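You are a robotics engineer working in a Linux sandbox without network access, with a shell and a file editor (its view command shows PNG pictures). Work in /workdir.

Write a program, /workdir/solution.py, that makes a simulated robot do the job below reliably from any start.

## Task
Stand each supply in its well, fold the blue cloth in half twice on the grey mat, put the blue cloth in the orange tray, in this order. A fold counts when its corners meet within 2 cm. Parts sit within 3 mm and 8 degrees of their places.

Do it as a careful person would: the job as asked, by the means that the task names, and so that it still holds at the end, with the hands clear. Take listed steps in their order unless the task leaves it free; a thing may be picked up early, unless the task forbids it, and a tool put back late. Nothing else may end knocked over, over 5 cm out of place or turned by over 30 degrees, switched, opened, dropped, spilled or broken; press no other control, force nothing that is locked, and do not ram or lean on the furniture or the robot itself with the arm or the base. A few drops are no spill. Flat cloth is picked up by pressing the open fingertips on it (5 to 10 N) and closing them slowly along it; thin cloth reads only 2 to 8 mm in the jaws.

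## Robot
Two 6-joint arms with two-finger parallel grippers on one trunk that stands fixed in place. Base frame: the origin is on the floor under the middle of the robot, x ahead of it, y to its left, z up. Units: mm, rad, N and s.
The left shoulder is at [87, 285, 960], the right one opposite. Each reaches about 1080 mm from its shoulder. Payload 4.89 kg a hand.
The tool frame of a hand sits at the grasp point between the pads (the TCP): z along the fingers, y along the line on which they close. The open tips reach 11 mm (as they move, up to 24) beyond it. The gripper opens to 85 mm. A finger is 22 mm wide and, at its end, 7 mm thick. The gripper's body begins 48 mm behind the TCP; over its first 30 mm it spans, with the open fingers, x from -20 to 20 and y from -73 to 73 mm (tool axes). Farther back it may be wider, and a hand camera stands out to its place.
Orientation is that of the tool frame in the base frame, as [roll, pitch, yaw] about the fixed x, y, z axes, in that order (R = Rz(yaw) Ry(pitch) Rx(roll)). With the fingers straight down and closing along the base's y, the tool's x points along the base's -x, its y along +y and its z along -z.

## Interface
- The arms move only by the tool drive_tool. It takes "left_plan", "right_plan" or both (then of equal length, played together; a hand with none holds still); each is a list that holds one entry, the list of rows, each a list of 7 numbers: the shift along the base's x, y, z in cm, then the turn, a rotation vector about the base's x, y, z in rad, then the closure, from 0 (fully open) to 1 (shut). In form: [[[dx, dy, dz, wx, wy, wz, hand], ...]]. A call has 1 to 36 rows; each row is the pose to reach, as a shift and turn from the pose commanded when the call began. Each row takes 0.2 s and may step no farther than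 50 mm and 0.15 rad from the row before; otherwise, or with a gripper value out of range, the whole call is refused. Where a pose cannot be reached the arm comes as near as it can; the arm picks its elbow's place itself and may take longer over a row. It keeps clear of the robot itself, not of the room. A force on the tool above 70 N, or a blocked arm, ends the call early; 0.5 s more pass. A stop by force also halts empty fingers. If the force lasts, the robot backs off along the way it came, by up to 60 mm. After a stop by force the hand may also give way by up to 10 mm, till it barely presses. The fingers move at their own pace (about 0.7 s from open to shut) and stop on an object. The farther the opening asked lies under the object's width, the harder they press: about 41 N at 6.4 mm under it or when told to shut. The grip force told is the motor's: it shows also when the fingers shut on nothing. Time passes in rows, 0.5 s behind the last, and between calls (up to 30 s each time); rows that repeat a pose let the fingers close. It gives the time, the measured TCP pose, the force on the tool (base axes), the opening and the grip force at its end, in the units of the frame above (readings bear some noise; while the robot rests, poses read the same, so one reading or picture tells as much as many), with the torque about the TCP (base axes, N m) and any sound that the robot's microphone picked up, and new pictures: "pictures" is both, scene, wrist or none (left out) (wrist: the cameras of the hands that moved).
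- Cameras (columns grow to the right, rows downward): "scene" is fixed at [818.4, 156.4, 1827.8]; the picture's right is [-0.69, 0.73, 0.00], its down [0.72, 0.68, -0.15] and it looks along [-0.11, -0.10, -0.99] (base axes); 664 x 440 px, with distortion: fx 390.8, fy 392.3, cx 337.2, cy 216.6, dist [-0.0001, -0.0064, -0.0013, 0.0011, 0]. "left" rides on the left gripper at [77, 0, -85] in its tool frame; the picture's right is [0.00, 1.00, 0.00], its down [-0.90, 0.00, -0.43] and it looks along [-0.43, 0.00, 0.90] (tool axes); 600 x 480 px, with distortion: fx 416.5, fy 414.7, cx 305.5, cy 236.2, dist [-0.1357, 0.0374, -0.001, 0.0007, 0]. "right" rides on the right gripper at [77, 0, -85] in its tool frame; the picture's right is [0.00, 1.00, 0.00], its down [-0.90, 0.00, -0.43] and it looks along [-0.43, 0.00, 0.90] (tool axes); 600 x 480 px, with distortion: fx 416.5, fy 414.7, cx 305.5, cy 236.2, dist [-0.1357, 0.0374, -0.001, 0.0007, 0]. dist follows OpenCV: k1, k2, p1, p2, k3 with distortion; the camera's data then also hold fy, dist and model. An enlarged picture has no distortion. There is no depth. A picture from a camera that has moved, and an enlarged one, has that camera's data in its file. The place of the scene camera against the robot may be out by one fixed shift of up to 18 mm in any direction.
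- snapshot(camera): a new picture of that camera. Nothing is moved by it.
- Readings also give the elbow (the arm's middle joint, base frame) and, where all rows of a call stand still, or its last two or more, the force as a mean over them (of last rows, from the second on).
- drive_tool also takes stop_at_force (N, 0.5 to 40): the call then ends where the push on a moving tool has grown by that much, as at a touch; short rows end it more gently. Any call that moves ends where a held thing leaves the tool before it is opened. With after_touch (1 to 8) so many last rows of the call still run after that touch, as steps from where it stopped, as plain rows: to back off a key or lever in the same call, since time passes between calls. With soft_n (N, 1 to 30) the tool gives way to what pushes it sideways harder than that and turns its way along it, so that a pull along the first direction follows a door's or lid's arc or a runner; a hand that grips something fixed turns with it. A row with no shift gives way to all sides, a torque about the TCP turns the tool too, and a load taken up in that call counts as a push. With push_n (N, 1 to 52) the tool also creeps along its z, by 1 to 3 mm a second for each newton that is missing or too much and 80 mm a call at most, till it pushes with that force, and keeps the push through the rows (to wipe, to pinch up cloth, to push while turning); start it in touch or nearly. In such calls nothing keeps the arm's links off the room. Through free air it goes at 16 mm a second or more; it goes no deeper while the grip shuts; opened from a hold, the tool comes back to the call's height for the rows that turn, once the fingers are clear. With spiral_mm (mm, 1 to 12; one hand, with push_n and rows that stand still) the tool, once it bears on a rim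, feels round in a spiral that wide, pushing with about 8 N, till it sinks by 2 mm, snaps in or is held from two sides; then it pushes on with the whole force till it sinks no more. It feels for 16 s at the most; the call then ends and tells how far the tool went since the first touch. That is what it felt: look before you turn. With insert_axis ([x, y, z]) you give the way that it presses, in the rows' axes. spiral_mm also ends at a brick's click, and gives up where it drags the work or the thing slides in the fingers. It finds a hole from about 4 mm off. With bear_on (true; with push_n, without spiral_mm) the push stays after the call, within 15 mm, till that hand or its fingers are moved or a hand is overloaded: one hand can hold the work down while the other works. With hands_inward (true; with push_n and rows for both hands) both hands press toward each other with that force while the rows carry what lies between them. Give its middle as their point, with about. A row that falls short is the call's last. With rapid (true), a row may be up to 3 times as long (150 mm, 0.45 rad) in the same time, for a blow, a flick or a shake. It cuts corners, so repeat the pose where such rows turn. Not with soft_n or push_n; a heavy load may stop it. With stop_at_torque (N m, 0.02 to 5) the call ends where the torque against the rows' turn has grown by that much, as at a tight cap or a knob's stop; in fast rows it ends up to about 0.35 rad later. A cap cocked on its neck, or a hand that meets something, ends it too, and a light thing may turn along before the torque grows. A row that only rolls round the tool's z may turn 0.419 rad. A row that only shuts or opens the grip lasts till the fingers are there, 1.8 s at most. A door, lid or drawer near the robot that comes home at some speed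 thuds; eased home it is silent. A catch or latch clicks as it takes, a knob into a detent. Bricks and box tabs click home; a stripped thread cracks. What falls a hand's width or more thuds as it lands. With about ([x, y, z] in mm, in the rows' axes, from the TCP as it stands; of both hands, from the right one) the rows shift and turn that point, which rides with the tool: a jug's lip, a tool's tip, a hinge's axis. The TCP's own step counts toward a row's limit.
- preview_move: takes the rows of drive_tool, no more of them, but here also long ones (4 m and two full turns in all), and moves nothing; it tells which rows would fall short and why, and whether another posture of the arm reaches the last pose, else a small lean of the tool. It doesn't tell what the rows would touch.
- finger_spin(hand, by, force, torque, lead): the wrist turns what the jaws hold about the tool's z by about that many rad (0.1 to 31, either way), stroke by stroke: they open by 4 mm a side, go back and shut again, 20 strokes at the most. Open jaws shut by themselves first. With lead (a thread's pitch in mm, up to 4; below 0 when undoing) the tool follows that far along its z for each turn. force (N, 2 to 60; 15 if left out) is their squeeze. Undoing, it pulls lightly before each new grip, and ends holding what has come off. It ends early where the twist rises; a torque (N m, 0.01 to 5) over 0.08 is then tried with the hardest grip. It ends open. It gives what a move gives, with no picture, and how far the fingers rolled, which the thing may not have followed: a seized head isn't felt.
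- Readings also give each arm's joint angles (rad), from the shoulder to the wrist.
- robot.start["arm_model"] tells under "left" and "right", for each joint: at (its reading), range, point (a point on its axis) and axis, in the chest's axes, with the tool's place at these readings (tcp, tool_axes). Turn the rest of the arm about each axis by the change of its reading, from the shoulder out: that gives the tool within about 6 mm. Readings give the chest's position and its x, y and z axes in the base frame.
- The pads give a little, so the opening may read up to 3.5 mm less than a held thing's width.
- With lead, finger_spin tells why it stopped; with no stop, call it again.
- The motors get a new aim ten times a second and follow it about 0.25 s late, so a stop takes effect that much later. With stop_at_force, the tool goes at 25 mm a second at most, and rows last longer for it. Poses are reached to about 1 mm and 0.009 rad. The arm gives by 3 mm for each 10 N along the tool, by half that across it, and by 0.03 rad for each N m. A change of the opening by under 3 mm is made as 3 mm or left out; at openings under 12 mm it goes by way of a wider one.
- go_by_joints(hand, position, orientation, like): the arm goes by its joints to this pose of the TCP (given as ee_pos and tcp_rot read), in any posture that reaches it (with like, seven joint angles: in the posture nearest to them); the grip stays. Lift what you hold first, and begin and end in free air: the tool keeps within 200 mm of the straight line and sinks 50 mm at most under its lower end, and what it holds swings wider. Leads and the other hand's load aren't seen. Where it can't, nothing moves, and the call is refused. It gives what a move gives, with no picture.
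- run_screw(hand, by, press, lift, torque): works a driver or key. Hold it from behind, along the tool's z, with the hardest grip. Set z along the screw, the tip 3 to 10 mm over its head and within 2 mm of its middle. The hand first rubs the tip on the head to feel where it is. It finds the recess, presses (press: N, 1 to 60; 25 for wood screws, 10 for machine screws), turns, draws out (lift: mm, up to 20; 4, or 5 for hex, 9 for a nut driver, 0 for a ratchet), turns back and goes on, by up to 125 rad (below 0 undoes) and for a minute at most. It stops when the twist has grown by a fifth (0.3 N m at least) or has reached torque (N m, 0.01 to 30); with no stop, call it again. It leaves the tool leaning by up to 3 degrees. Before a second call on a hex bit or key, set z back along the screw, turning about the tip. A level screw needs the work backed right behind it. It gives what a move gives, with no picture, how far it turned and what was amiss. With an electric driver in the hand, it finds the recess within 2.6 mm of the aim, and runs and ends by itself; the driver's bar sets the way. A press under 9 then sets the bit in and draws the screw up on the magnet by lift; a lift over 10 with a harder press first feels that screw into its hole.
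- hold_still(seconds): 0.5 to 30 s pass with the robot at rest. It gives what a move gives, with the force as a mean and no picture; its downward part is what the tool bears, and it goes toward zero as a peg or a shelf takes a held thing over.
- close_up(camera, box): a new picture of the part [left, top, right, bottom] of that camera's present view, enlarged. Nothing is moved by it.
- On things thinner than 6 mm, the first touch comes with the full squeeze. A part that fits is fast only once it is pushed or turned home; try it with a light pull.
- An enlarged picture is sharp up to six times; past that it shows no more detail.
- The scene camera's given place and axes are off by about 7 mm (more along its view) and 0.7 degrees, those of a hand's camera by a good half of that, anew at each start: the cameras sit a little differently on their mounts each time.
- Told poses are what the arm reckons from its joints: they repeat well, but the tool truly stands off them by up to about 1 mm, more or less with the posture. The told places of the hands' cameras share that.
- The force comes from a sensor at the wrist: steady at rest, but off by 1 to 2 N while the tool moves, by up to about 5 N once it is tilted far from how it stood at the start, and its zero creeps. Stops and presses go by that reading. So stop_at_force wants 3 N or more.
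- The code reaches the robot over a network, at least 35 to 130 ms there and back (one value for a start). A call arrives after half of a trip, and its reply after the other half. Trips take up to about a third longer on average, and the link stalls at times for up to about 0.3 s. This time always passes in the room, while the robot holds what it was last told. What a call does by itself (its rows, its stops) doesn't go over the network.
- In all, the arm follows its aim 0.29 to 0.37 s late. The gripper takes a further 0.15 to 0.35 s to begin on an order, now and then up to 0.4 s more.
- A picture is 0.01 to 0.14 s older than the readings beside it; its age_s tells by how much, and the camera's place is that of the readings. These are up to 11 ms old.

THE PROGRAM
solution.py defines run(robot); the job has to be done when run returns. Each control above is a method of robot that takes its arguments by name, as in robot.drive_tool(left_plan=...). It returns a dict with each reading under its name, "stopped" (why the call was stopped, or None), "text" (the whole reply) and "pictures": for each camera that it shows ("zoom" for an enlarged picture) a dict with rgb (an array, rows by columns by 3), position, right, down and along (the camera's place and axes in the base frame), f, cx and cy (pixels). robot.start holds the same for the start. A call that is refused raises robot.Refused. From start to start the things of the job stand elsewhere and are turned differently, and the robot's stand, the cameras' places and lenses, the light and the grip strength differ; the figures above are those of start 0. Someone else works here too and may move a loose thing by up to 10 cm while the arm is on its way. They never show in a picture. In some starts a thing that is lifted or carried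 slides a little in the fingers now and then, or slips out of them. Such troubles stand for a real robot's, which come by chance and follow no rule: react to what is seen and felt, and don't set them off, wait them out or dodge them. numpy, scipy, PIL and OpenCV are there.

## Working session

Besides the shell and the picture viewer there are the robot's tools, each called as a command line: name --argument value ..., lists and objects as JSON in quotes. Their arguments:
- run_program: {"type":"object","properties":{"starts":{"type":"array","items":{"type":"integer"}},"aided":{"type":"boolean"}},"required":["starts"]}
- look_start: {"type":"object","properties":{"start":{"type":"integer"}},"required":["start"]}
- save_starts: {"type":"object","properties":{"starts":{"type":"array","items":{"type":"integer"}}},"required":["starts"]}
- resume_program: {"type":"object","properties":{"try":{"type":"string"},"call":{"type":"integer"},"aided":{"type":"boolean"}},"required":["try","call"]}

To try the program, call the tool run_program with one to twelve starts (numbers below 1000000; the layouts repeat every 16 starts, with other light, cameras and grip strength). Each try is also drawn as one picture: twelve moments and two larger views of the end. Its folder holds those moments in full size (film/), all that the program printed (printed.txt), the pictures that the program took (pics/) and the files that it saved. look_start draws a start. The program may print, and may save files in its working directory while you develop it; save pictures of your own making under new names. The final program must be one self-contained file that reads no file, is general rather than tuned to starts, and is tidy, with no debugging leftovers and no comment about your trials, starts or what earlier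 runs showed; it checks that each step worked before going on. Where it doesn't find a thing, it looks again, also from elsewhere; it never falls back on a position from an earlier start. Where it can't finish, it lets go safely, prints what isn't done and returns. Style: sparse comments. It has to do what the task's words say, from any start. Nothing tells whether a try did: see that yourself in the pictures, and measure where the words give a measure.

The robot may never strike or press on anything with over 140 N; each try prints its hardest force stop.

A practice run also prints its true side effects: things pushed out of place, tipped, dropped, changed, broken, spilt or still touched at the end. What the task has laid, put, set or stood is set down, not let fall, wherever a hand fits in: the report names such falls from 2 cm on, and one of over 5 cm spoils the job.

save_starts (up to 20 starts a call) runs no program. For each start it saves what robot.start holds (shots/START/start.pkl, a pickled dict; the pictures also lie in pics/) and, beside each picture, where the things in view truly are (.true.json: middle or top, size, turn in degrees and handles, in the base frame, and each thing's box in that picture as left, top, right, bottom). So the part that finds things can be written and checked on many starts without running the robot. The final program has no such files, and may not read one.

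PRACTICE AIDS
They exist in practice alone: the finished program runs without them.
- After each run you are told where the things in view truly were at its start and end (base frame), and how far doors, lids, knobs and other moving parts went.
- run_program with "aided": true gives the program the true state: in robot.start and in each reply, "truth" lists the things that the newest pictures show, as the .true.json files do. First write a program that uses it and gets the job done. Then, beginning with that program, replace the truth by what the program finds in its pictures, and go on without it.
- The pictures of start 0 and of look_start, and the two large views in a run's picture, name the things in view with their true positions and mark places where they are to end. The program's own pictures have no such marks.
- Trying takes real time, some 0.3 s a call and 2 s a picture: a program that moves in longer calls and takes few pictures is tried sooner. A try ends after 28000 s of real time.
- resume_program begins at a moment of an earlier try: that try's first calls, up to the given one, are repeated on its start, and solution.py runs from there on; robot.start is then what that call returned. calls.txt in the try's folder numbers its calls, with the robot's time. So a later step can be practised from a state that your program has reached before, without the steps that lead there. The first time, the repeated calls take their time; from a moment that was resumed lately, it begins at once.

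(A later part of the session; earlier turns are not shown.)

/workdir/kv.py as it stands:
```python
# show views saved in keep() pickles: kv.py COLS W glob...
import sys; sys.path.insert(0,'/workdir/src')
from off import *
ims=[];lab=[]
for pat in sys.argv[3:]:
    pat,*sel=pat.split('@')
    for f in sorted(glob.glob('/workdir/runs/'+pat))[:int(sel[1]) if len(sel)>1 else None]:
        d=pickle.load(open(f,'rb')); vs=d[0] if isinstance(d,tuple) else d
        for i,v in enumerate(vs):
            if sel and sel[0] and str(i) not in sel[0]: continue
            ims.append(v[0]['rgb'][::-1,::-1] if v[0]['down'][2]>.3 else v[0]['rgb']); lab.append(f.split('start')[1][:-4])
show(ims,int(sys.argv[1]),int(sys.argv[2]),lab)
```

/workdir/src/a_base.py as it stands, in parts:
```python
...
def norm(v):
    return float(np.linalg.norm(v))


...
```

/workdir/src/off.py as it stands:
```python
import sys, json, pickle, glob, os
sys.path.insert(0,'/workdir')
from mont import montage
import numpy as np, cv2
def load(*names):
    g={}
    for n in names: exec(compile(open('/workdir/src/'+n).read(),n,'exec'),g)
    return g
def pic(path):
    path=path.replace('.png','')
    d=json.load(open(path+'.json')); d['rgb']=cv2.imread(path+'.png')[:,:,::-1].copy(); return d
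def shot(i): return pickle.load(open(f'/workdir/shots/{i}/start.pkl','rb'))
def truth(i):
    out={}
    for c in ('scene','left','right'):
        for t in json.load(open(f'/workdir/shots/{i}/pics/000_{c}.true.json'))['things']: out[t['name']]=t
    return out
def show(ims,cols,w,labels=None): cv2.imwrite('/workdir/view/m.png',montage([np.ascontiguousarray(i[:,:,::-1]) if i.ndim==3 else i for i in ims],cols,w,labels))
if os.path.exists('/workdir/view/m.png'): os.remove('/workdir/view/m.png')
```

run_program --starts '[1,2,3,4,6,7,8,12,13,14,15,36]' --aided true

```text
start 1: the program ran to its end; ended at 332 s after 166 calls; force stops 0; side effects: none; picture: runs/043_start1/film.png
truly, at the start (base frame, mm): glue stick middle [794.0, 115.0, 784.0], turned 122.0 degrees; small alcohol bottle middle [672.0, 215.0, 792.0], turned 138.0 degrees; grease pot middle [664.0, 287.0, 768.0], turned -35.0 degrees; dust brush middle [751.0, 188.0, 779.0], turned -66.0 degrees; scouring block middle [697.0, 140.0, 770.0], turned 72.0 degrees; blue cloth middle [818.0, -71.0, 761.0], its own corners [[837.0, 34.0, 743.0], [848.0, -62.0, 743.0], [885.0, -140.0, 743.0], [724.0, -72.0, 743.0]], 30% lying open; grey mat top [815.0, -100.0, 742.0], turned -90.0 degrees; care tray top [800.0, -420.0, 744.0], turned -90.0 degrees; orange tray middle [800.0, -420.0, 751.0], turned -90.0 degrees
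truly, at the end (base frame, mm): glue stick middle [794.0, 115.0, 784.0], turned 122.0 degrees; small alcohol bottle middle [672.0, 215.0, 792.0], turned 138.0 degrees; grease pot middle [664.0, 287.0, 768.0], turned -35.0 degrees; dust brush middle [751.0, 188.0, 779.0], turned -66.0 degrees; scouring block middle [697.0, 140.0, 770.0], turned 72.0 degrees; blue cloth middle [789.0, -412.0, 748.0], its own corners [[731.0, -354.0, 753.0], [730.0, -351.0, 745.0], [729.0, -349.0, 747.0], [735.0, -349.0, 750.0]], 27% lying open; grey mat top [815.0, -100.0, 742.0], turned -90.0 degrees; care tray top [800.0, -420.0, 744.0], turned -90.0 degrees; orange tray middle [800.0, -420.0, 751.0], turned -90.0 degrees

start 2: the program ran to its end; ended at 392 s after 203 calls; force stops 0; side effects: none; picture: runs/043_start2/film.png
truly, at the start (base frame, mm): glue stick middle [742.0, 267.0, 784.0], turned -133.0 degrees; small alcohol bottle middle [747.0, 171.0, 792.0], turned 13.0 degrees; grease pot middle [691.0, 213.0, 768.0], turned 10.0 degrees; dust brush middle [749.0, 341.0, 779.0], turned -82.0 degrees; scouring block middle [667.0, 461.0, 770.0], turned -125.0 degrees; blue cloth middle [765.0, -79.0, 760.0], its own corners [[751.0, 22.0, 743.0], [792.0, -55.0, 743.0], [854.0, -129.0, 743.0], [676.0, -105.0, 743.0]], 30% lying open; grey mat top [815.0, -50.0, 742.0], turned -90.0 degrees; care tray top [800.0, -370.0, 744.0], turned -90.0 degrees; orange tray middle [800.0, -370.0, 751.0], turned -90.0 degrees
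truly, at the end (base frame, mm): glue stick middle [742.0, 267.0, 784.0], turned -133.0 degrees; small alcohol bottle middle [747.0, 171.0, 792.0], turned 13.0 degrees; grease pot middle [691.0, 213.0, 768.0], turned 10.0 degrees; dust brush middle [749.0, 341.0, 779.0], turned -82.0 degrees; scouring block middle [667.0, 461.0, 770.0], turned -125.0 degrees; blue cloth middle [793.0, -373.0, 748.0], its own corners [[733.0, -436.0, 748.0], [736.0, -437.0, 745.0], [734.0, -426.0, 752.0], [738.0, -436.0, 749.0]], 27% lying open; grey mat top [815.0, -50.0, 742.0], turned -90.0 degrees; care tray top [800.0, -370.0, 744.0], turned -90.0 degrees; orange tray middle [800.0, -370.0, 751.0], turned -90.0 degrees

start 3: the program ran to its end; ended at 376 s after 190 calls; force stops 0; side effects: none; picture: runs/043_start3/film.png
truly, at the start (base frame, mm): glue stick middle [828.0, 563.0, 784.0], turned 91.0 degrees; small alcohol bottle middle [681.0, 275.0, 792.0], turned -94.0 degrees; grease pot middle [685.0, 467.0, 768.0], turned -75.0 degrees; dust brush middle [654.0, 393.0, 779.0], turned -100.0 degrees; scouring block middle [707.0, 333.0, 770.0], turned 101.0 degrees; blue cloth middle [755.0, 26.0, 760.0], its own corners [[741.0, 140.0, 744.0], [780.0, 48.0, 743.0], [845.0, -38.0, 743.0], [661.0, 13.0, 743.0]], 30% lying open; grey mat top [815.0, 50.0, 742.0], turned -90.0 degrees; care tray top [800.0, -270.0, 744.0], turned -90.0 degrees; orange tray middle [800.0, -270.0, 751.0], turned -90.0 degrees
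truly, at the end (base frame, mm): glue stick middle [828.0, 563.0, 784.0], turned 91.0 degrees; small alcohol bottle middle [681.0, 275.0, 792.0], turned -94.0 degrees; grease pot middle [685.0, 467.0, 768.0], turned -75.0 degrees; dust brush middle [654.0, 393.0, 779.0], turned -100.0 degrees; scouring block middle [707.0, 333.0, 770.0], turned 101.0 degrees; blue cloth middle [809.0, -269.0, 749.0], its own corners [[741.0, -225.0, 747.0], [746.0, -207.0, 745.0], [741.0, -223.0, 750.0], [740.0, -225.0, 745.0]], 28% lying open; grey mat top [815.0, 50.0, 742.0], turned -90.0 degrees; care tray top [800.0, -270.0, 744.0], turned -90.0 degrees

start 4: the program ran to its end; ended at 698 s after 262 calls; force stops 0; side effects: none; picture: runs/043_start4/film.png
truly, at the start (base frame, mm): glue stick middle [947.0, -231.0, 784.0], turned -8.0 degrees; small alcohol bottle middle [741.0, -318.0, 792.0], turned -26.0 degrees; grease pot middle [693.0, -275.0, 768.0], turned 82.0 degrees; dust brush middle [826.0, -261.0, 779.0], turned -168.0 degrees; scouring block middle [874.0, -82.0, 770.0], turned -144.0 degrees; blue cloth middle [601.0, -594.0, 759.0], its own corners [[692.0, -513.0, 743.0], [635.0, -599.0, 743.0], [606.0, -702.0, 746.0], [533.0, -524.0, 743.0]], 33% lying open; grey mat top [576.0, -576.0, 742.0], turned -135.0 degrees; care tray top [339.0, -792.0, 744.0], turned -135.0 degrees; orange tray middle [339.0, -792.0, 751.0], turned -135.0 degrees
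truly, at the end (base frame, mm): glue stick middle [947.0, -231.0, 784.0], turned -8.0 degrees; small alcohol bottle middle [741.0, -318.0, 792.0], turned -26.0 degrees; grease pot middle [693.0, -275.0, 768.0], turned 82.0 degrees; dust brush middle [826.0, -261.0, 779.0], turned -168.0 degrees; scouring block middle [874.0, -82.0, 770.0], turned -144.0 degrees; blue cloth middle [571.0, -491.0, 744.0], its own corners [[724.0, -476.0, 760.0], [577.0, -615.0, 750.0], [403.0, -503.0, 744.0], [552.0, -313.0, 741.0]], 91% lying open; grey mat top [576.0, -576.0, 742.0], turned -135.0 degrees; care tray top [339.0, -792.0, 744.0], turned -135.0 degrees; orange tray middle [339.0, -792.0, 751.0], turned -135.0 degrees
Traceback (most recent call last):
  File "solution.py", line 1991, in run
    _run(robot)
    ~~~~^^^^^^^
  File "solution.py", line 1981, in run
    Cloth(be).fold_and_stow()
    ~~~~~~~~~~~~~~~~~~~~~~~^^
  File "solution.py", line 1454, in fold_and_stow
    corners = self.spread()
  File "solution.py", line 1302, in spread
    raise Failure("the cloth could not be spread")
<run_path>.Failure: the cloth could not be spread

start 6: the program ran to its end; ended at 348 s after 178 calls; force stops 0; side effects: none; picture: runs/043_start6/film.png
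truly, at the start (base frame, mm): glue stick middle [797.0, 190.0, 784.0], turned -104.0 degrees; small alcohol bottle middle [690.0, 417.0, 792.0], turned -92.0 degrees; grease pot middle [694.0, 339.0, 768.0], turned -96.0 degrees; dust brush middle [646.0, 245.0, 779.0], turned -93.0 degrees; scouring block middle [785.0, 288.0, 770.0], turned -160.0 degrees; blue cloth middle [774.0, -30.0, 761.0], its own corners [[764.0, 78.0, 743.0], [785.0, -15.0, 743.0], [860.0, -85.0, 743.0], [682.0, -43.0, 743.0]], 30% lying open; grey mat top [815.0, -50.0, 742.0], turned -90.0 degrees; care tray top [800.0, -370.0, 744.0], turned -90.0 degrees; orange tray middle [800.0, -370.0, 751.0], turned -90.0 degrees
truly, at the end (base frame, mm): glue stick middle [797.0, 190.0, 784.0], turned -104.0 degrees; small alcohol bottle middle [690.0, 417.0, 792.0], turned -92.0 degrees; grease pot middle [694.0, 339.0, 768.0], turned -96.0 degrees; dust brush middle [646.0, 245.0, 779.0], turned -93.0 degrees; scouring block middle [785.0, 288.0, 770.0], turned -160.0 degrees; blue cloth middle [796.0, -375.0, 748.0], its own corners [[742.0, -441.0, 747.0], [741.0, -439.0, 745.0], [739.0, -433.0, 751.0], [739.0, -438.0, 748.0]], 27% lying open; grey mat top [815.0, -50.0, 742.0], turned -90.0 degrees; care tray top [800.0, -370.0, 744.0], turned -90.0 degrees; orange tray middle [800.0, -370.0, 751.0], turned -90.0 degrees

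start 7: the program ran to its end; ended at 319 s after 167 calls; force stops 0; side effects: none; picture: runs/043_start7/film.png
truly, at the start (base frame, mm): glue stick middle [852.0, 297.0, 784.0], turned 159.0 degrees; small alcohol bottle middle [743.0, 312.0, 792.0], turned 167.0 degrees; grease pot middle [729.0, 189.0, 768.0], turned 4.0 degrees; dust brush middle [691.0, 273.0, 779.0], turned -114.0 degrees; scouring block middle [757.0, 388.0, 770.0], turned 93.0 degrees; blue cloth middle [865.0, -102.0, 759.0], its own corners [[881.0, 14.0, 744.0], [892.0, -81.0, 743.0], [944.0, -158.0, 743.0], [764.0, -114.0, 743.0]], 32% lying open; grey mat top [865.0, -100.0, 742.0], turned -90.0 degrees; care tray top [850.0, -420.0, 744.0], turned -90.0 degrees; orange tray middle [850.0, -420.0, 751.0], turned -90.0 degrees
truly, at the end (base frame, mm): glue stick middle [852.0, 297.0, 784.0], turned 159.0 degrees; small alcohol bottle middle [743.0, 312.0, 792.0], turned 167.0 degrees; grease pot middle [729.0, 189.0, 768.0], turned 4.0 degrees; dust brush middle [691.0, 273.0, 779.0], turned -114.0 degrees; scouring block middle [757.0, 388.0, 770.0], turned 93.0 degrees; blue cloth middle [842.0, -420.0, 748.0], its own corners [[783.0, -479.0, 754.0], [787.0, -482.0, 745.0], [782.0, -483.0, 747.0], [782.0, -480.0, 750.0]], 27% lying open; grey mat top [865.0, -100.0, 742.0], turned -90.0 degrees; care tray top [850.0, -420.0, 744.0], turned -90.0 degrees

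start 8: the program ran to its end; ended at 483 s after 239 calls; force stops 0; side effects: none; picture: runs/043_start8/film.png
truly, at the start (base frame, mm): glue stick middle [632.0, 152.0, 784.0], turned -168.0 degrees; small alcohol bottle middle [697.0, 156.0, 792.0], turned -67.0 degrees; grease pot middle [731.0, 69.0, 768.0], turned 19.0 degrees; dust brush middle [758.0, 304.0, 779.0], turned -116.0 degrees; scouring block middle [786.0, 423.0, 770.0], turned -149.0 degrees; blue cloth middle [814.0, -185.0, 757.0], its own corners [[901.0, -93.0, 744.0], [843.0, -170.0, 743.0], [870.0, -285.0, 743.0], [706.0, -166.0, 743.0]], 36% lying open; grey mat top [815.0, -150.0, 742.0], turned -90.0 degrees; care tray top [800.0, -470.0, 744.0], turned -90.0 degrees
truly, at the end (base frame, mm): glue stick middle [632.0, 152.0, 784.0], turned -168.0 degrees; small alcohol bottle middle [697.0, 156.0, 792.0], turned -67.0 degrees; grease pot middle [731.0, 69.0, 768.0], turned 19.0 degrees; dust brush middle [758.0, 304.0, 779.0], turned -116.0 degrees; scouring block middle [786.0, 423.0, 770.0], turned -149.0 degrees; blue cloth middle [795.0, -472.0, 748.0], its own corners [[735.0, -533.0, 747.0], [733.0, -534.0, 745.0], [734.0, -526.0, 752.0], [740.0, -536.0, 748.0]], 28% lying open; grey mat top [815.0, -150.0, 742.0], turned -90.0 degrees; care tray top [800.0, -470.0, 744.0], turned -90.0 degrees; orange tray middle [800.0, -470.0, 751.0], turned -90.0 degrees

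start 12: the program ran to its end; ended at 345 s after 177 calls; force stops 0; side effects: none; picture: runs/043_start12/film.png
truly, at the start (base frame, mm): glue stick middle [800.0, 135.0, 784.0], turned 30.0 degrees; small alcohol bottle middle [643.0, 396.0, 792.0], turned 21.0 degrees; grease pot middle [646.0, 139.0, 768.0], turned 72.0 degrees; dust brush middle [682.0, 239.0, 779.0], turned -82.0 degrees; scouring block middle [676.0, 301.0, 770.0], turned 171.0 degrees; blue cloth middle [771.0, -165.0, 759.0], its own corners [[789.0, -45.0, 744.0], [797.0, -149.0, 743.0], [852.0, -239.0, 743.0], [670.0, -167.0, 743.0]], 34% lying open; grey mat top [815.0, -150.0, 742.0], turned -90.0 degrees; care tray top [800.0, -470.0, 744.0], turned -90.0 degrees; orange tray middle [800.0, -470.0, 751.0], turned -90.0 degrees
truly, at the end (base frame, mm): glue stick middle [800.0, 135.0, 784.0], turned 30.0 degrees; small alcohol bottle middle [643.0, 396.0, 792.0], turned 21.0 degrees; grease pot middle [646.0, 139.0, 768.0], turned 72.0 degrees; dust brush middle [682.0, 239.0, 779.0], turned -82.0 degrees; scouring block middle [676.0, 301.0, 770.0], turned 171.0 degrees; blue cloth middle [796.0, -465.0, 748.0], its own corners [[737.0, -405.0, 747.0], [736.0, -403.0, 745.0], [742.0, -404.0, 754.0], [735.0, -407.0, 747.0]], 28% lying open; grey mat top [815.0, -150.0, 742.0], turned -90.0 degrees; care tray top [800.0, -470.0, 744.0], turned -90.0 degrees; orange tray middle [800.0, -470.0, 751.0], turned -90.0 degrees

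start 13: the program ran to its end; ended at 562 s after 265 calls; force stops 0; side effects: none; picture: runs/043_start13/film.png
truly, at the start (base frame, mm): glue stick middle [658.0, 247.0, 784.0], turned 48.0 degrees; small alcohol bottle middle [732.0, 240.0, 792.0], turned -35.0 degrees; grease pot middle [691.0, 316.0, 768.0], turned 31.0 degrees; dust brush middle [778.0, 444.0, 779.0], turned -91.0 degrees; scouring block middle [663.0, 375.0, 770.0], turned 71.0 degrees; blue cloth middle [823.0, -48.0, 759.0], its own corners [[791.0, 59.0, 744.0], [824.0, -27.0, 743.0], [923.0, -108.0, 743.0], [728.0, -76.0, 743.0]], 33% lying open; grey mat top [815.0, 0.0, 742.0], turned -90.0 degrees; care tray top [800.0, -320.0, 744.0], turned -90.0 degrees; orange tray middle [800.0, -320.0, 751.0], turned -90.0 degrees
truly, at the end (base frame, mm): glue stick middle [658.0, 247.0, 784.0], turned 48.0 degrees; small alcohol bottle middle [732.0, 240.0, 792.0], turned -35.0 degrees; grease pot middle [691.0, 316.0, 768.0], turned 31.0 degrees; dust brush middle [778.0, 444.0, 779.0], turned -91.0 degrees; scouring block middle [663.0, 375.0, 770.0], turned 71.0 degrees; blue cloth middle [803.0, -320.0, 749.0], its own corners [[750.0, -258.0, 752.0], [737.0, -266.0, 745.0], [742.0, -265.0, 746.0], [748.0, -254.0, 745.0]], 28% lying open; grey mat top [815.0, 0.0, 742.0], turned -90.0 degrees; care tray top [800.0, -320.0, 744.0], turned -90.0 degrees

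start 14: the program ran to its end; ended at 422 s after 207 calls; force stops 0; side effects: none; picture: runs/043_start14/film.png
truly, at the start (base frame, mm): glue stick middle [708.0, 268.0, 784.0], turned 149.0 degrees; small alcohol bottle middle [743.0, 350.0, 792.0], turned 128.0 degrees; grease pot middle [633.0, 201.0, 768.0], turned 135.0 degrees; dust brush middle [754.0, 402.0, 779.0], turned -92.0 degrees; scouring block middle [638.0, 325.0, 770.0], turned -11.0 degrees; blue cloth middle [827.0, 24.0, 760.0], its own corners [[838.0, 137.0, 744.0], [839.0, 51.0, 743.0], [913.0, -40.0, 743.0], [756.0, -18.0, 743.0]], 33% lying open; grey mat top [815.0, 0.0, 742.0], turned -90.0 degrees; care tray top [800.0, -320.0, 744.0], turned -90.0 degrees; orange tray middle [800.0, -320.0, 751.0], turned -90.0 degrees
truly, at the end (base frame, mm): glue stick middle [708.0, 268.0, 784.0], turned 149.0 degrees; small alcohol bottle middle [743.0, 350.0, 792.0], turned 128.0 degrees; grease pot middle [633.0, 201.0, 768.0], turned 135.0 degrees; dust brush middle [754.0, 402.0, 779.0], turned -92.0 degrees; scouring block middle [638.0, 325.0, 770.0], turned -11.0 degrees; blue cloth middle [809.0, -315.0, 750.0], its own corners [[756.0, -378.0, 745.0], [742.0, -380.0, 745.0], [745.0, -376.0, 748.0], [810.0, -400.0, 745.0]], 31% lying open; grey mat top [815.0, 0.0, 742.0], turned -90.0 degrees; care tray top [800.0, -320.0, 744.0], turned -90.0 degrees

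start 15: the program ran to its end; ended at 353 s after 188 calls; force stops 0; side effects: none; picture: runs/043_start15/film.png
truly, at the start (base frame, mm): glue stick middle [806.0, 561.0, 784.0], turned 32.0 degrees; small alcohol bottle middle [760.0, 321.0, 792.0], turned 116.0 degrees; grease pot middle [662.0, 326.0, 768.0], turned -140.0 degrees; dust brush middle [734.0, 387.0, 779.0], turned -81.0 degrees; scouring block middle [724.0, 594.0, 770.0], turned 3.0 degrees; blue cloth middle [800.0, 70.0, 760.0], its own corners [[870.0, 169.0, 743.0], [819.0, 89.0, 743.0], [870.0, -8.0, 743.0], [696.0, 70.0, 743.0]], 34% lying open; grey mat top [815.0, 50.0, 742.0], turned -90.0 degrees; care tray top [800.0, -270.0, 744.0], turned -90.0 degrees
truly, at the end (base frame, mm): glue stick middle [806.0, 561.0, 784.0], turned 32.0 degrees; small alcohol bottle middle [760.0, 321.0, 792.0], turned 116.0 degrees; grease pot middle [662.0, 326.0, 768.0], turned -140.0 degrees; dust brush middle [734.0, 387.0, 779.0], turned -81.0 degrees; scouring block middle [724.0, 594.0, 770.0], turned 3.0 degrees; blue cloth middle [795.0, -278.0, 748.0], its own corners [[734.0, -332.0, 754.0], [738.0, -338.0, 747.0], [734.0, -337.0, 747.0], [731.0, -338.0, 745.0]], 27% lying open; grey mat top [815.0, 50.0, 742.0], turned -90.0 degrees; care tray top [800.0, -270.0, 744.0], turned -90.0 degrees

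start 36: the program ran to its end; ended at 750 s after 264 calls; force stops 0; side effects: none; picture: runs/043_start36/film.png
truly, at the start (base frame, mm): glue stick middle [947.0, -231.0, 784.0], turned -8.0 degrees; small alcohol bottle middle [741.0, -318.0, 792.0], turned -26.0 degrees; grease pot middle [693.0, -275.0, 768.0], turned 82.0 degrees; dust brush middle [826.0, -261.0, 779.0], turned -168.0 degrees; scouring block middle [874.0, -82.0, 770.0], turned -144.0 degrees; blue cloth middle [601.0, -594.0, 759.0], its own corners [[692.0, -513.0, 743.0], [635.0, -599.0, 743.0], [606.0, -702.0, 746.0], [533.0, -524.0, 743.0]], 33% lying open; grey mat top [576.0, -576.0, 742.0], turned -135.0 degrees; care tray top [339.0, -792.0, 744.0], turned -135.0 degrees
truly, at the end (base frame, mm): glue stick middle [947.0, -231.0, 784.0], turned -8.0 degrees; small alcohol bottle middle [741.0, -318.0, 792.0], turned -26.0 degrees; grease pot middle [693.0, -275.0, 768.0], turned 82.0 degrees; dust brush middle [826.0, -261.0, 779.0], turned -168.0 degrees; scouring block middle [874.0, -82.0, 770.0], turned -144.0 degrees; blue cloth middle [526.0, -532.0, 751.0], its own corners [[541.0, -456.0, 744.0], [538.0, -417.0, 743.0], [541.0, -589.0, 743.0], [490.0, -683.0, 752.0]], 49% lying open; grey mat top [576.0, -576.0, 742.0], turned -135.0 degrees; care tray top [339.0, -792.0, 744.0], turned -135.0 degrees; orange tray middle [339.0, -792.0, 751.0], turned -135.0 degrees
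Traceback (most recent call last):
  File "solution.py", line 1991, in run
    _run(robot)
    ~~~~^^^^^^^
  File "solution.py", line 1981, in run
    Cloth(be).fold_and_stow()
    ~~~~~~~~~~~~~~~~~~~~~~~^^
  File "solution.py", line 1454, in fold_and_stow
    corners = self.spread()
  File "solution.py", line 1302, in spread
    raise Failure("the cloth could not be spread")
<run_path>.Failure: the cloth could not be spread
```

```bash
cd /workdir && cat > gs.sh <<'EOF'
#!/bin/bash
# one line per start: max gaps and neatness
cd /workdir; python3 - "$@" <<'PY'
import sys,glob,re
for n in sys.argv[1:]:
  for r in sorted(glob.glob(f'runs/{n}_start*'),key=lambda r:int(re.search(r'start(\d+)',r)[1])):
    out=[]
    for l in open(r+'/log.txt'):
        w=l.split()
        if len(w)<2: continue
        if w[1]=='REL':
            g=[int(x) for x in l.split('gaps')[1].split()]
            if w[2] in('F1','P1'): out.append(f'{w[2]}:{min(max(g[0:2]),max(g[2:4]))}')
            elif w[2]!='edge': out.append(f'{w[2][:2]}:{max(g)}')
        elif w[1]=='NEAT': out.append('('+' '.join(l.split('NEAT')[1].replace('[',' ').replace(']',' ').split()[1:])+')')
        elif w[1]=='MOVE': out.append('S' if '(250.0' in l else 'T' if '(320.0' in l else 'D')
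        elif w[1] in('tugged:',): out.append('t')
        elif w[1] in('COMB','MISSED','STOPPED:','TRAVEL','NOREPLAN'): out.append(w[1][:4])
        elif w[1]=='flat': out.append('w'+'/'.join(re.findall(r' w([0-9.]+)',l)))
        elif 'Failure:' in l or 'Error' in l or 'Not done' in l: out.append(l.strip()[:70])
    print(r.split('start')[1]+':',' '.join(out))
PY
EOF
chmod +x gs.sh; ./gs.sh 043; python3 kv.py 5 330 '043_start*/k*_tray.pkl'
```

```text
1: S t w2.0/2.0 (9.7 4.3 0.97) F1:10 P1:7 w2.3/2.9 (3.8 2.5 0.97) F2:11 P2:11 w4.3 TR:8 (0.9 -0.3 0.97) P3:9
2: S COMB t t w1.6/1.6 (7.2 5.7 0.96) F1:16 P1:8 w2.3/2.1 (5.2 4.6 0.96) F2:16 P2:13 w4.4 TR:17 (2.8 -0.8 0.96) P3:13
3: S t t w1.4/2.2 (7.9 6.1 0.96) F1:8 P1:7 w2.5/2.5 (8.4 7.2 0.93) F2:23 P2:23 w2.9 TR:19 (10.2 0.7 0.94) P3:19
4: S D S D D S STOP TRAV D S D S S t t t t <run_path>.Failure: the cloth could not be spread
6: S t COMB w2.0/1.6 (7.7 4.2 0.97) F1:7 P1:6 w2.3/2.3 (5. 4.2 0.97) F2:8 P2:9 w4.3 TR:10 (4.5 0.8 0.96) P3:9
7: S t w1.5/2.1 (7.3 4.6 0.98) F1:9 P1:7 w2.5/2.9 (5.6 2. 0.96) F2:14 P2:12 w4.4 TR:10 (4.1 2. 0.95) P3:10
8: S t t t t t S t w2.0/2.0 (7.5 6.1 0.97) F1:17 P1:8 w2.4/2.4 (8.2 3.5 0.95) F2:13 P2:13 w4.3 TR:14 (1.9 1. 0.96) P3:12
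12: S t t w1.6/1.6 (9.7 4.2 0.97) F1:6 P1:5 w2.3/2.3 (7.1 4.7 0.96) F2:11 P2:10 w3.9 TR:14 (1. -1. 0.98) P3:11
13: S S S D S t t t t t w1.6/1.6 (6.5 3.8 0.97) F1:8 P1:7 w2.3/2.9 (5.5 5.4 0.96) F2:19 P2:18 w3.9 TR:18 (7.9 4.7 0.94) P3:17
14: S S COMB t w1.9/2.4 (7.7 0.7 0.95) F1:11 P1:10 w2.9/2.9 (12.1 5.9 0.96) F2:22 P2:22 w2.9 TR:70 (24.9 24.3 0.81) P3:71
15: S COMB t t w1.8/1.8 (6.7 3. 0.98) F1:17 P1:17 w2.4/2.4 (4. 2. 0.98) F2:10 P2:9 w3.8 TR:11 (3. 1.9 0.97) P3:11
36: S D D D D D S S S D S D <run_path>.Failure: the cloth could not be spread
```

View /workdir/view/m.png

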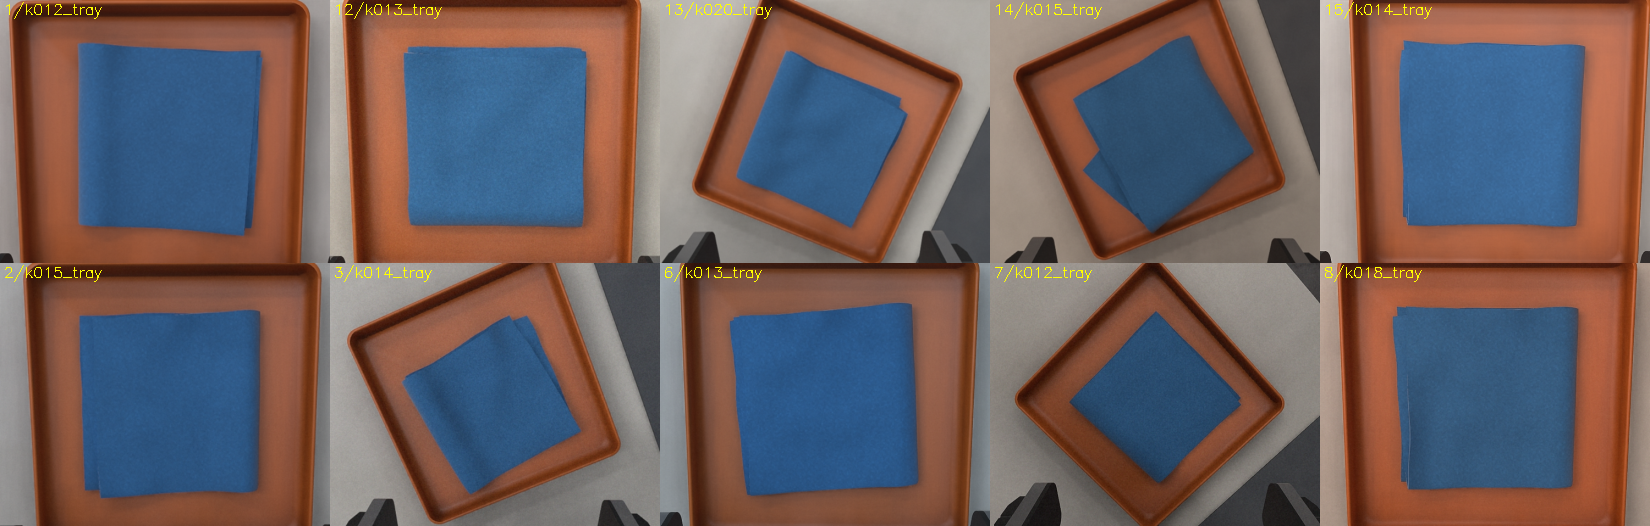

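```bash
cd /workdir && for k in 3 13 14 6; do echo == $k; awk '/REL P1/{p=1} p' runs/043_start$k/log.txt | grep -E "REL|overhang|flat pinch|laid|at edge|^\[[0-9]+\] tip" | sed -E 's/^\[[0-9|.]+\] //; s/stops so far.*//; s/  +/ /g; s/0\.[0-9]+ gaps.*//' | cut -c1-165 | head -12 | grep -v "P2\|at edge"; done; python3 kv.py 5 300 '043_start*/k*_f2.pkl'
```

```text
== 3
REL P1 9 -126 3|-8 125 10|-8 126 3|7 -124 0 
REL edge 126 2 3|-126 -4 8|-126 0 0|125 1 0 
seen overhang [ 7.902 13.051]
overhang [ 8.417 12.546] [595. 110. 591. -16. 848. -15. 850. 110.]
REL edge 126 5 2|-126 -6 5|-125 -3 -6|125 4 0 
seen overhang [14.698 17.251]
overhang [14.661 15.775] [589. 110. 587. -16. 845. -8. 843. 117.]
flat pinch: L(598.2 90.4 744.4;-1.70 1.25 -0.25) F(2.5 1.0 -0.1) w2.5 R(596.0 2.6 744.8;1.99 1.27 0.67) F(-1.8 0.6 2.2) w2.5 ('837 116 745|585 107 749|587 109 747|83
laid: L(830.9 96.8 762.1;-1.54 -0.02 -0.22) F(0.3 -0.1 0.6) w2.5 R(832.6 11.2 764.3;1.60 -0.04 0.44) F(0.7 0.2 -0.3) w2.5 ('842 116 744|831 113 774|830 115 774|840 1
REL F2 -6 1 1|15 -4 0|-1 4 3|-8 -0 0 
== 13
REL P1 -5 130 3|4 -127 0|2 -129 1|-0 127 7 
REL edge -130 1 1|127 -2 0|129 -4 1|-127 5 5 
seen overhang [8.87 9.97]
overhang [4.829 9.213] [598. 70. 594. -53. 848. -65. 856. 63.]
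REL edge -130 -4 -6|127 3 0|129 1 1|-127 1 3 
seen overhang [15.878 17.61 ]
overhang [16.735 14.856] [586. 65. 588. -57. 843. -60. 844. 67.]
flat pinch: L(597.6 45.5 744.0;-1.75 1.39 -0.31) F(4.5 0.5 1.1) w2.3 R(596.7 -36.4 745.5;1.88 1.18 0.56) F(0.8 1.8 -0.2) w2.9 ('581 56 746|838 63 743|840 61 744|584 
laid: L(829.9 45.7 762.1;-1.56 -0.03 -0.22) F(0.5 -2.8 0.6) w2.3 R(831.3 -38.4 764.0;1.56 -0.02 0.44) F(-0.9 3.1 -0.6) w2.3 ('830 57 780|844 62 743|848 59 744|831 61
REL F2 7 -2 8|-9 3 0|-6 1 1|8 -1 0 
== 14
REL P1 9 -128 10|-5 127 3|-11 127 0|7 -127 0 
REL edge 128 4 9|-127 0 0|-128 -5 -4|127 1 0 
seen overhang [-18.671 12.127]
overhang [9.077 9.464] [595. 114. 594. -6. 851. -5. 847. 120.]
REL edge 127 4 9|-127 -1 -2|-126 -6 -9|126 2 0 
seen overhang [-28.57 18.91]
overhang [16.517 15.398] [588. 115. 588. -5. 845. -3. 840. 122.]
flat pinch: L(599.3 95.0 744.6;-1.70 1.25 -0.26) F(-0.4 -1.0 0.2) w2.9 R(596.3 14.4 745.1;1.96 1.29 0.62) F(-3.8 -5.5 -1.6) w2.9 ('836 117 752|583 113 750|582 108 74
laid: L(826.7 100.1 761.8;-1.54 -0.02 -0.23) F(-0.1 -4.1 0.7) w2.9 R(832.2 17.8 764.8;1.57 -0.03 0.45) F(-0.3 4.0 -1.5) w2.4 ('839 116 745|827 118 777|826 113 780|83
REL F2 -8 -1 2|10 3 1|10 -0 4|-11 -2 0 
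== 6
REL P1 3 130 4|2 125 0|-5 -128 0|-0 -126 2 
REL edge 129 4 4|125 5 0|-127 -3 -6|-126 -7 -2 
seen overhang [20.244 12.001]
overhang [19.769 13.909] [ 580. 7. 586. -116. 844. -112. 836. 16.]
REL edge 129 2 4|125 3 0|-127 -1 -8|-126 -5 -3 
seen overhang [17.962 12.908]
overhang [18.495 14.912] [ 581. 9. 585. -113. 843. -115. 837. 13.]
flat pinch: L(594.5 -10.8 744.4;-1.74 1.39 -0.29) F(2.7 5.3 -0.2) w2.3 R(592.8 -93.1 746.1;1.84 1.03 0.53) F(2.8 -0.3 -2.0) w2.3 ('842 -112 747|838 -111 743|588 -115
laid: L(823.1 -8.2 762.6;-1.55 -0.03 -0.22) F(0.0 -4.7 0.1) w2.3 R(830.1 -93.6 764.0;1.49 -0.31 0.45) F(-0.9 6.4 1.4) w2.3 ('844 -112 747|839 -111 743|831 -115 769|8
REL F2 2 2 2|-3 3 0|-1 -1 7|1 -3 4 
```

View /workdir/view/m.png

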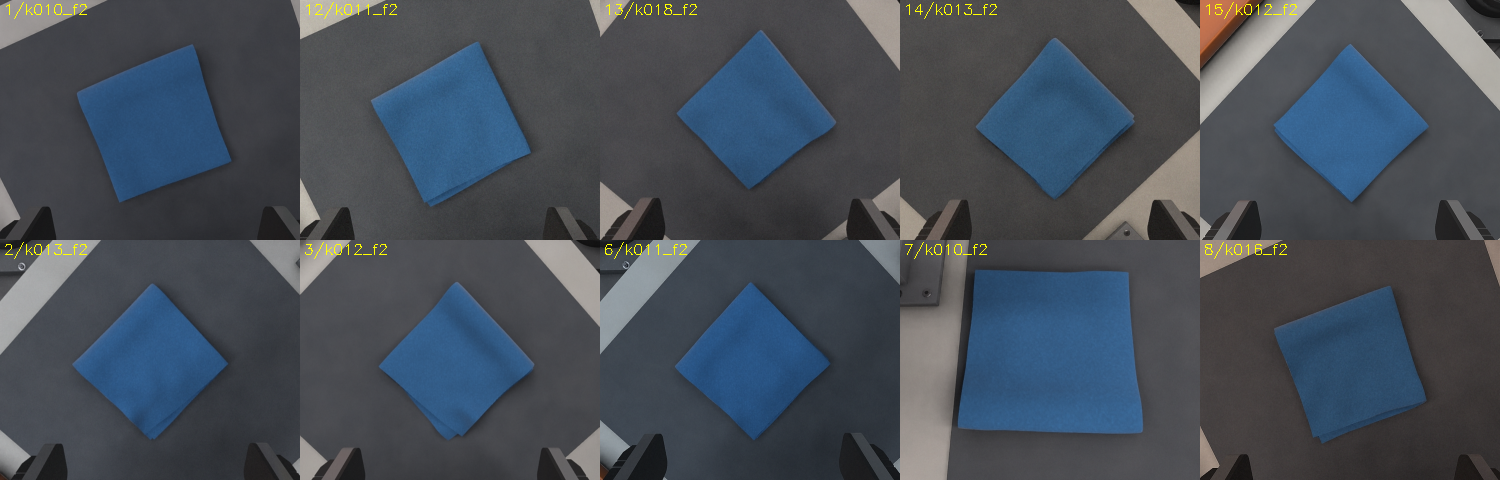

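```bash
cd /workdir && cat > fo.py <<'EOF'
import sys,glob,re,numpy as np
np.set_printoptions(precision=0,suppress=True,linewidth=200)
def cs(l):
    m=re.search(r"(-?\d+ -?\d+ \d+\|){3}-?\d+ -?\d+ \d+",l); return np.array([[float(x) for x in c.split()] for c in m[0].split('|')]) if m else None
rows={1:[],2:[]}
for n in sys.argv[1:]:
  for r in sorted(glob.glob(f'runs/{n}_start*'),key=lambda r:int(re.search(r'start(\d+)',r)[1])):
    L=open(r+'/log.txt').readlines()
    k=int(re.search(r'start(\d+)',r)[1]); a=-np.pi/4*(k%16==4); F=np.array([np.cos(a),np.sin(a),0]); A=np.array([-np.sin(a),np.cos(a),0])
    for i,l in enumerate(L):
        if 'flat pinch' not in l: continue
        try:
            j=next(x for x in range(i,len(L)) if ' laid' in L[x]); e=next(x for x in range(j,len(L)) if 'SEEN' in L[x] or 'REL' in L[x])
        except StopIteration: continue
        if 'SEEN' not in L[e] or any('MISSED' in x for x in L[i:j]): continue
        c0,c1,c2=cs(l),cs(L[j]),cs(L[e])
        if c0 is None or c1 is None or c2 is None: continue
        near=np.argsort(c0@F)[:2]; far=np.argsort(c0@F)[2:]
        f=1 if np.linalg.norm(c0[near[0]]-c0[near[1]])>100 else 2
        key=(lambda ix: ix[np.argsort(-c0[ix]@A)]) if f==1 else (lambda ix: ix[np.argsort(c0[ix,2])])
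        near,far=key(near),key(far)
        H=lambda s:[np.array([float(v) for v in re.split('[ ;]',m)]) for m in re.findall(r'[LR]\(([^)]*)\)',s)]
        h0,h1=H(l),H(L[j])
        w=0 if f==1 else int(np.argmin([np.linalg.norm(h[:2]-c0[near[0],:2]) for h in h0]))
        ref=(c0[far]@F).mean() if f==2 else c0[far[0]]@F
        rows[f].append(f"{n}_{k:<3} hand{w} bite {h0[w][:3]@F-c0[near]@F} tip@laid {h1[w][:3]@F-ref:.0f} lean {h1[w][4:]@F[:2]:.2f} far@laid {(c1[far]-c0[far])@F} near@laid {c1[near]@F-ref} z{c1[near,2]-743} far@end {(c2[far]-c0[far])@F} over {(c2[near]-c2[far])@F} side {(c2[near]-c2[far])@A}".replace('.]',']').replace('. ',' '))
for f in (1,2): print('F',f); print('\n'.join(re.sub(' +',' ',x) for x in rows[f]))
EOF
python3 fo.py 043 037
```

```text
F 1
043_1 hand0 bite [ 4 14] tip@laid -15 lean -0.03 far@laid [3 1] near@laid [-15 -18] z[23 32] far@end [2 2] over [-2 3] side [-2 -4]
043_2 hand0 bite [14 15] tip@laid -12 lean -0.03 far@laid [0 4] near@laid [-10 -11] z[31 29] far@end [0 5] over [ 6 -7] side [ 1 -3]
043_3 hand0 bite [ 8 21] tip@laid -12 lean -0.03 far@laid [-1 19] near@laid [-11 -14] z[25 35] far@end [ 0 18] over [-1 2] side [-1 -1]
043_6 hand0 bite [12 15] tip@laid -10 lean -0.03 far@laid [5 0] near@laid [-10 -16] z[30 32] far@end [5 0] over [2 5] side [5 2]
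043_7 hand0 bite [15 16] tip@laid -18 lean 0.27 far@laid [1 1] near@laid [-21 -20] z[30 29] far@end [1 1] over [1 3] side [-2 -6]
043_8 hand0 bite [ 5 14] tip@laid -12 lean -0.03 far@laid [5 5] near@laid [-12 -9] z[24 31] far@end [5 5] over [-2 -4] side [-2 -5]
043_12 hand0 bite [10 6] tip@laid -9 lean -0.02 far@laid [6 0] near@laid [ -9 -11] z[27 25] far@end [6 0] over [2 0] side [ 2 -3]
043_13 hand0 bite [ 1 13] tip@laid -10 lean -0.03 far@laid [-1 9] near@laid [-10 -6] z[20 31] far@end [-1 9] over [ 4 -2] side [-4 -2]
043_14 hand0 bite [13 19] tip@laid -11 lean -0.03 far@laid [-1 21] near@laid [-10 -10] z[30 35] far@end [-1 21] over [6 2] side [-3 -1]
043_15 hand0 bite [12 13] tip@laid -17 lean -0.03 far@laid [0 0] near@laid [-17 -17] z[29 28] far@end [0 0] over [-2 -5] side [0 6]
037_0 hand0 bite [ 8 15] tip@laid -13 lean 0.27 far@laid [1 3] near@laid [-15 -16] z[24 27] far@end [2 3] over [-4 -3] side [-1 -2]
037_5 hand0 bite [10 10] tip@laid -17 lean 0.27 far@laid [1 1] near@laid [-19 -19] z[23 25] far@end [1 1] over [ 1 -2] side [3 1]
037_8 hand0 bite [15 11] tip@laid -12 lean -0.03 far@laid [5 2] near@laid [-11 -1] z[32 29] far@end [5 4] over [ 2 -1] side [-1 0]
037_9 hand0 bite [14 10] tip@laid -21 lean -0.03 far@laid [0 0] near@laid [-21 -21] z[29 25] far@end [1 1] over [-6 -4] side [ 0 -3]
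037_10 hand0 bite [ 5 16] tip@laid -19 lean -0.03 far@laid [-1 7] near@laid [-18 -19] z[22 35] far@end [-2 10] over [1 7] side [-3 -4]
037_11 hand0 bite [14 10] tip@laid -16 lean -0.02 far@laid [0 0] near@laid [-16 -11] z[30 26] far@end [2 0] over [2 5] side [-1 -3]
037_13 hand0 bite [16 1] tip@laid -9 lean -0.03 far@laid [ 1 11] near@laid [ -8 -14] z[31 17] far@end [ 0 10] over [11 -1] side [ 2 10]
F 2
043_1 hand0 bite [6 6] tip@laid -12 lean -0.04 far@laid [0 1] near@laid [-11 -10] z[29 26] far@end [0 1] over [6 3] side [ 0 -5]
043_2 hand1 bite [-2 7] tip@laid -14 lean -0.30 far@laid [0 1] near@laid [-18 -11] z[13 28] far@end [0 1] over [-11 3] side [-6 4]
043_3 hand0 bite [11 13] tip@laid -6 lean -0.02 far@laid [4 5] near@laid [-6 -6] z[31 31] far@end [4 5] over [ 7 21] side [ 4 -5]
043_6 hand1 bite [5 5] tip@laid -10 lean -0.31 far@laid [1 2] near@laid [-9 -9] z[26 23] far@end [1 2] over [ 2 -1] side [-4 -5]
043_7 hand0 bite [9 7] tip@laid -11 lean -0.04 far@laid [1 2] near@laid [-11 -10] z[29 24] far@end [1 1] over [8 2] side [ 2 -1]
043_8 hand1 bite [ 7 12] tip@laid -13 lean -0.33 far@laid [5 7] near@laid [-11 -9] z[29 32] far@end [5 6] over [-5 7] side [-3 1]
043_12 hand1 bite [3 7] tip@laid -9 lean -0.03 far@laid [13 10] near@laid [-8 -8] z[25 27] far@end [12 12] over [-2 5] side [-5 1]
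043_13 hand0 bite [17 14] tip@laid -9 lean -0.03 far@laid [6 8] near@laid [-9 -8] z[37 31] far@end [6 7] over [16 14] side [-5 -2]
043_14 hand0 bite [17 16] tip@laid -9 lean -0.02 far@laid [1 3] near@laid [-10 -8] z[37 34] far@end [1 3] over [21 19] side [1 3]
043_15 hand1 bite [2 5] tip@laid -13 lean -0.03 far@laid [2 3] near@laid [-13 -12] z[24 27] far@end [2 2] over [0 5] side [0 1]
037_0 hand1 bite [ 9 11] tip@laid -14 lean 0.24 far@laid [5 5] near@laid [-16 -16] z[24 25] far@end [7 8] over [-2 2] side [1 3]
037_5 hand1 bite [7 6] tip@laid -17 lean -0.02 far@laid [1 1] near@laid [-18 -16] z[28 25] far@end [1 1] over [0 0] side [-6 -1]
037_8 hand0 bite [ 7 20] tip@laid -13 lean -0.02 far@laid [-1 1] near@laid [-12 -12] z[37 36] far@end [-1 0] over [20 24] side [-10 -8]
037_9 hand1 bite [ 9 14] tip@laid -19 lean -0.01 far@laid [5 7] near@laid [-20 -18] z[28 30] far@end [5 7] over [-6 5] side [-2 1]
037_10 hand0 bite [14 12] tip@laid -16 lean -0.02 far@laid [3 5] near@laid [-16 -16] z[34 29] far@end [4 6] over [ 2 -3] side [6 1]
037_11 hand0 bite [11 10] tip@laid -14 lean -0.03 far@laid [0 1] near@laid [-14 -12] z[32 29] far@end [1 1] over [6 4] side [10 8]
037_13 hand0 bite [13 15] tip@laid -6 lean -0.01 far@laid [4 5] near@laid [-6 -6] z[35 35] far@end [ 8 10] over [11 23] side [ 6 10]
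```

```bash
cd /workdir && cat > fe.py <<'EOF'
import sys,glob,re,numpy as np
np.set_printoptions(precision=0,suppress=True,linewidth=200)
def cs(l):
    m=re.search(r"(-?\d+ -?\d+ \d+\|){3}-?\d+ -?\d+ \d+",l); return np.array([[float(x) for x in c.split()] for c in m[0].split('|')]) if m else None
rows={1:[],2:[]}
for n in sys.argv[1:]:
  for r in sorted(glob.glob(f'runs/{n}_start*'),key=lambda r:int(re.search(r'start(\d+)',r)[1])):
    L=open(r+'/log.txt').readlines()
    k=int(re.search(r'start(\d+)',r)[1]); a=-np.pi/4*(k%16==4); F=np.array([np.cos(a),np.sin(a)])
    for i,l in enumerate(L):
        if '] overhang' in l and 'foldplan' in L[i+1]:
            q=np.array([float(x) for x in l.split('[')[-1].strip(' ]\n').split()]).reshape(4,2)
            t=cs(L[i-2]); p=cs(next(x for x in L[i:] if 'flat pinch' in x)); e=cs(next(x for x in L[i:] if 'at edge' in x))
            j=np.linalg.norm(t[:,None,:2]-q,axis=2).argmin(1); o=np.argsort(j)
            f=1 if len(set(j))==4 else 2
            rows[f].append(f"{n}_{k} {L[i-2].split()[2]} idx{j[o]} est-true {((q[j]-t[:,:2])@F)[o]} z{t[o,2]-743} moved by approach {((e-t)[:,:2]@F)[o] if e is not None else ''} by bite {((p-t)[:,:2]@F)[o]}".replace('.]',']').replace('. ',' '))
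for f in (1,2): print('F',f); print('\n'.join(re.sub(' +',' ',x) for x in rows[f]))
EOF
python3 fe.py 043; grep -h "table edge" runs/043_start*/log.txt | awk '{printf "%s ",$4}'; grep -h "\] mat" runs/043_start{3,13,14,6}/log.txt | cut -c1-60
```

```text
F 1
043_1 k4 idx[0 1 2 3] est-true [-5 4 -1 -3] z[-9 1 0 0] moved by approach [0 0 0 0] by bite [3 3 0 0]
043_2 k7 idx[0 1 2 3] est-true [-3 2 -3 3] z[-13 -6 10 0] moved by approach [0 0 0 0] by bite [-3 1 0 0]
043_3 k6 idx[0 1 2 3] est-true [-7 0 2 3] z[-13 -17 0 12] moved by approach [0 0 0 0] by bite [ 0 -7 0 0]
043_6 k5 idx[0 1 2 3] est-true [-6 0 -1 3] z[-16 -9 0 0] moved by approach [0 0 0 0] by bite [-5 0 0 0]
043_7 k4 idx[0 1 2 3] est-true [-2 3 0 -4] z[-11 2 0 0] moved by approach [0 0 0 0] by bite [-2 1 0 0]
043_8 k10 idx[0 1 2 3] est-true [-5 2 0 0] z[-2 -4 0 0] moved by approach [0 0 0 0] by bite [1 1 0 0]
043_12 k5 idx[0 1 2 3] est-true [ 1 -3 -1 3] z[-5 -5 5 0] moved by approach [0 0 0 0] by bite [1 1 0 0]
043_13 k12 idx[0 1 2 3] est-true [-1 5 4 2] z[-12 -1 0 4] moved by approach [0 0 0 0] by bite [9 3 0 0]
043_14 k7 idx[0 1 2 3] est-true [0 1 7 2] z[-10 -14 0 1] moved by approach [0 0 0 0] by bite [-1 -6 0 0]
043_15 k6 idx[0 1 2 3] est-true [-3 -7 0 -3] z[ -9 -15 0 0] moved by approach [0 0 0 0] by bite [-1 -4 0 0]
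F 2
043_1 k8 idx[0 0 3 3] est-true [-3 -3 3 -1] z[-8 6 0 4] moved by approach [0 0 0 0] by bite [0 0 0 0]
043_2 k11 idx[1 1 2 2] est-true [-1 -6 -1 -1] z[ 3 -7 0 7] moved by approach [0 0 0 0] by bite [3 7 0 0]
043_3 k10 idx[0 0 3 3] est-true [5 4 6 7] z[ 5 -6 2 0] moved by approach [0 0 0 0] by bite [1 2 0 0]
043_6 k9 idx[1 1 2 2] est-true [-2 -1 5 1] z[-3 -8 0 4] moved by approach [0 0 0 0] by bite [1 2 0 0]
043_7 k8 idx[0 0 3 3] est-true [-2 -3 4 -2] z[-9 0 0 3] moved by approach [0 0 0 0] by bite [-1 0 0 0]
043_8 k14 idx[1 1 2 2] est-true [ 4 -2 -3 -1] z[ 0 -7 0 7] moved by approach [0 0 0 0] by bite [2 1 0 0]
043_12 k9 idx[1 1 2 2] est-true [ 0 -3 4 3] z[-2 -3 0 4] moved by approach [0 0 0 0] by bite [3 4 0 0]
043_13 k16 idx[0 0 3 3] est-true [5 2 6 4] z[-6 3 0 1] moved by approach [0 0 0 0] by bite [0 0 0 0]
043_14 k11 idx[0 0 3 3] est-true [7 6 4 5] z[-2 -9 9 0] moved by approach [0 0 0 0] by bite [2 0 0 0]
043_15 k10 idx[1 1 2 2] est-true [-6 -6 -1 -1] z[-13 12 3 0] moved by approach [0 0 0 0] by bite [ 2 -1 0 0]
215.0 215.0 215.0 215.0 215.0 215.0 215.0 215.0 215.0 215.0 215.0 215.0 [14] mat [818.37   51.389 741.882  -0.003 174.941 179.897] 0
[14] mat [818.269   3.523 741.923   0.001 175.032 179.962] 0
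[13] mat [818.695   2.212 741.921  -0.004 174.948 179.986] 0
[12] mat [814.717 -50.526 741.986   0.    175.066 179.96 ] 0
```

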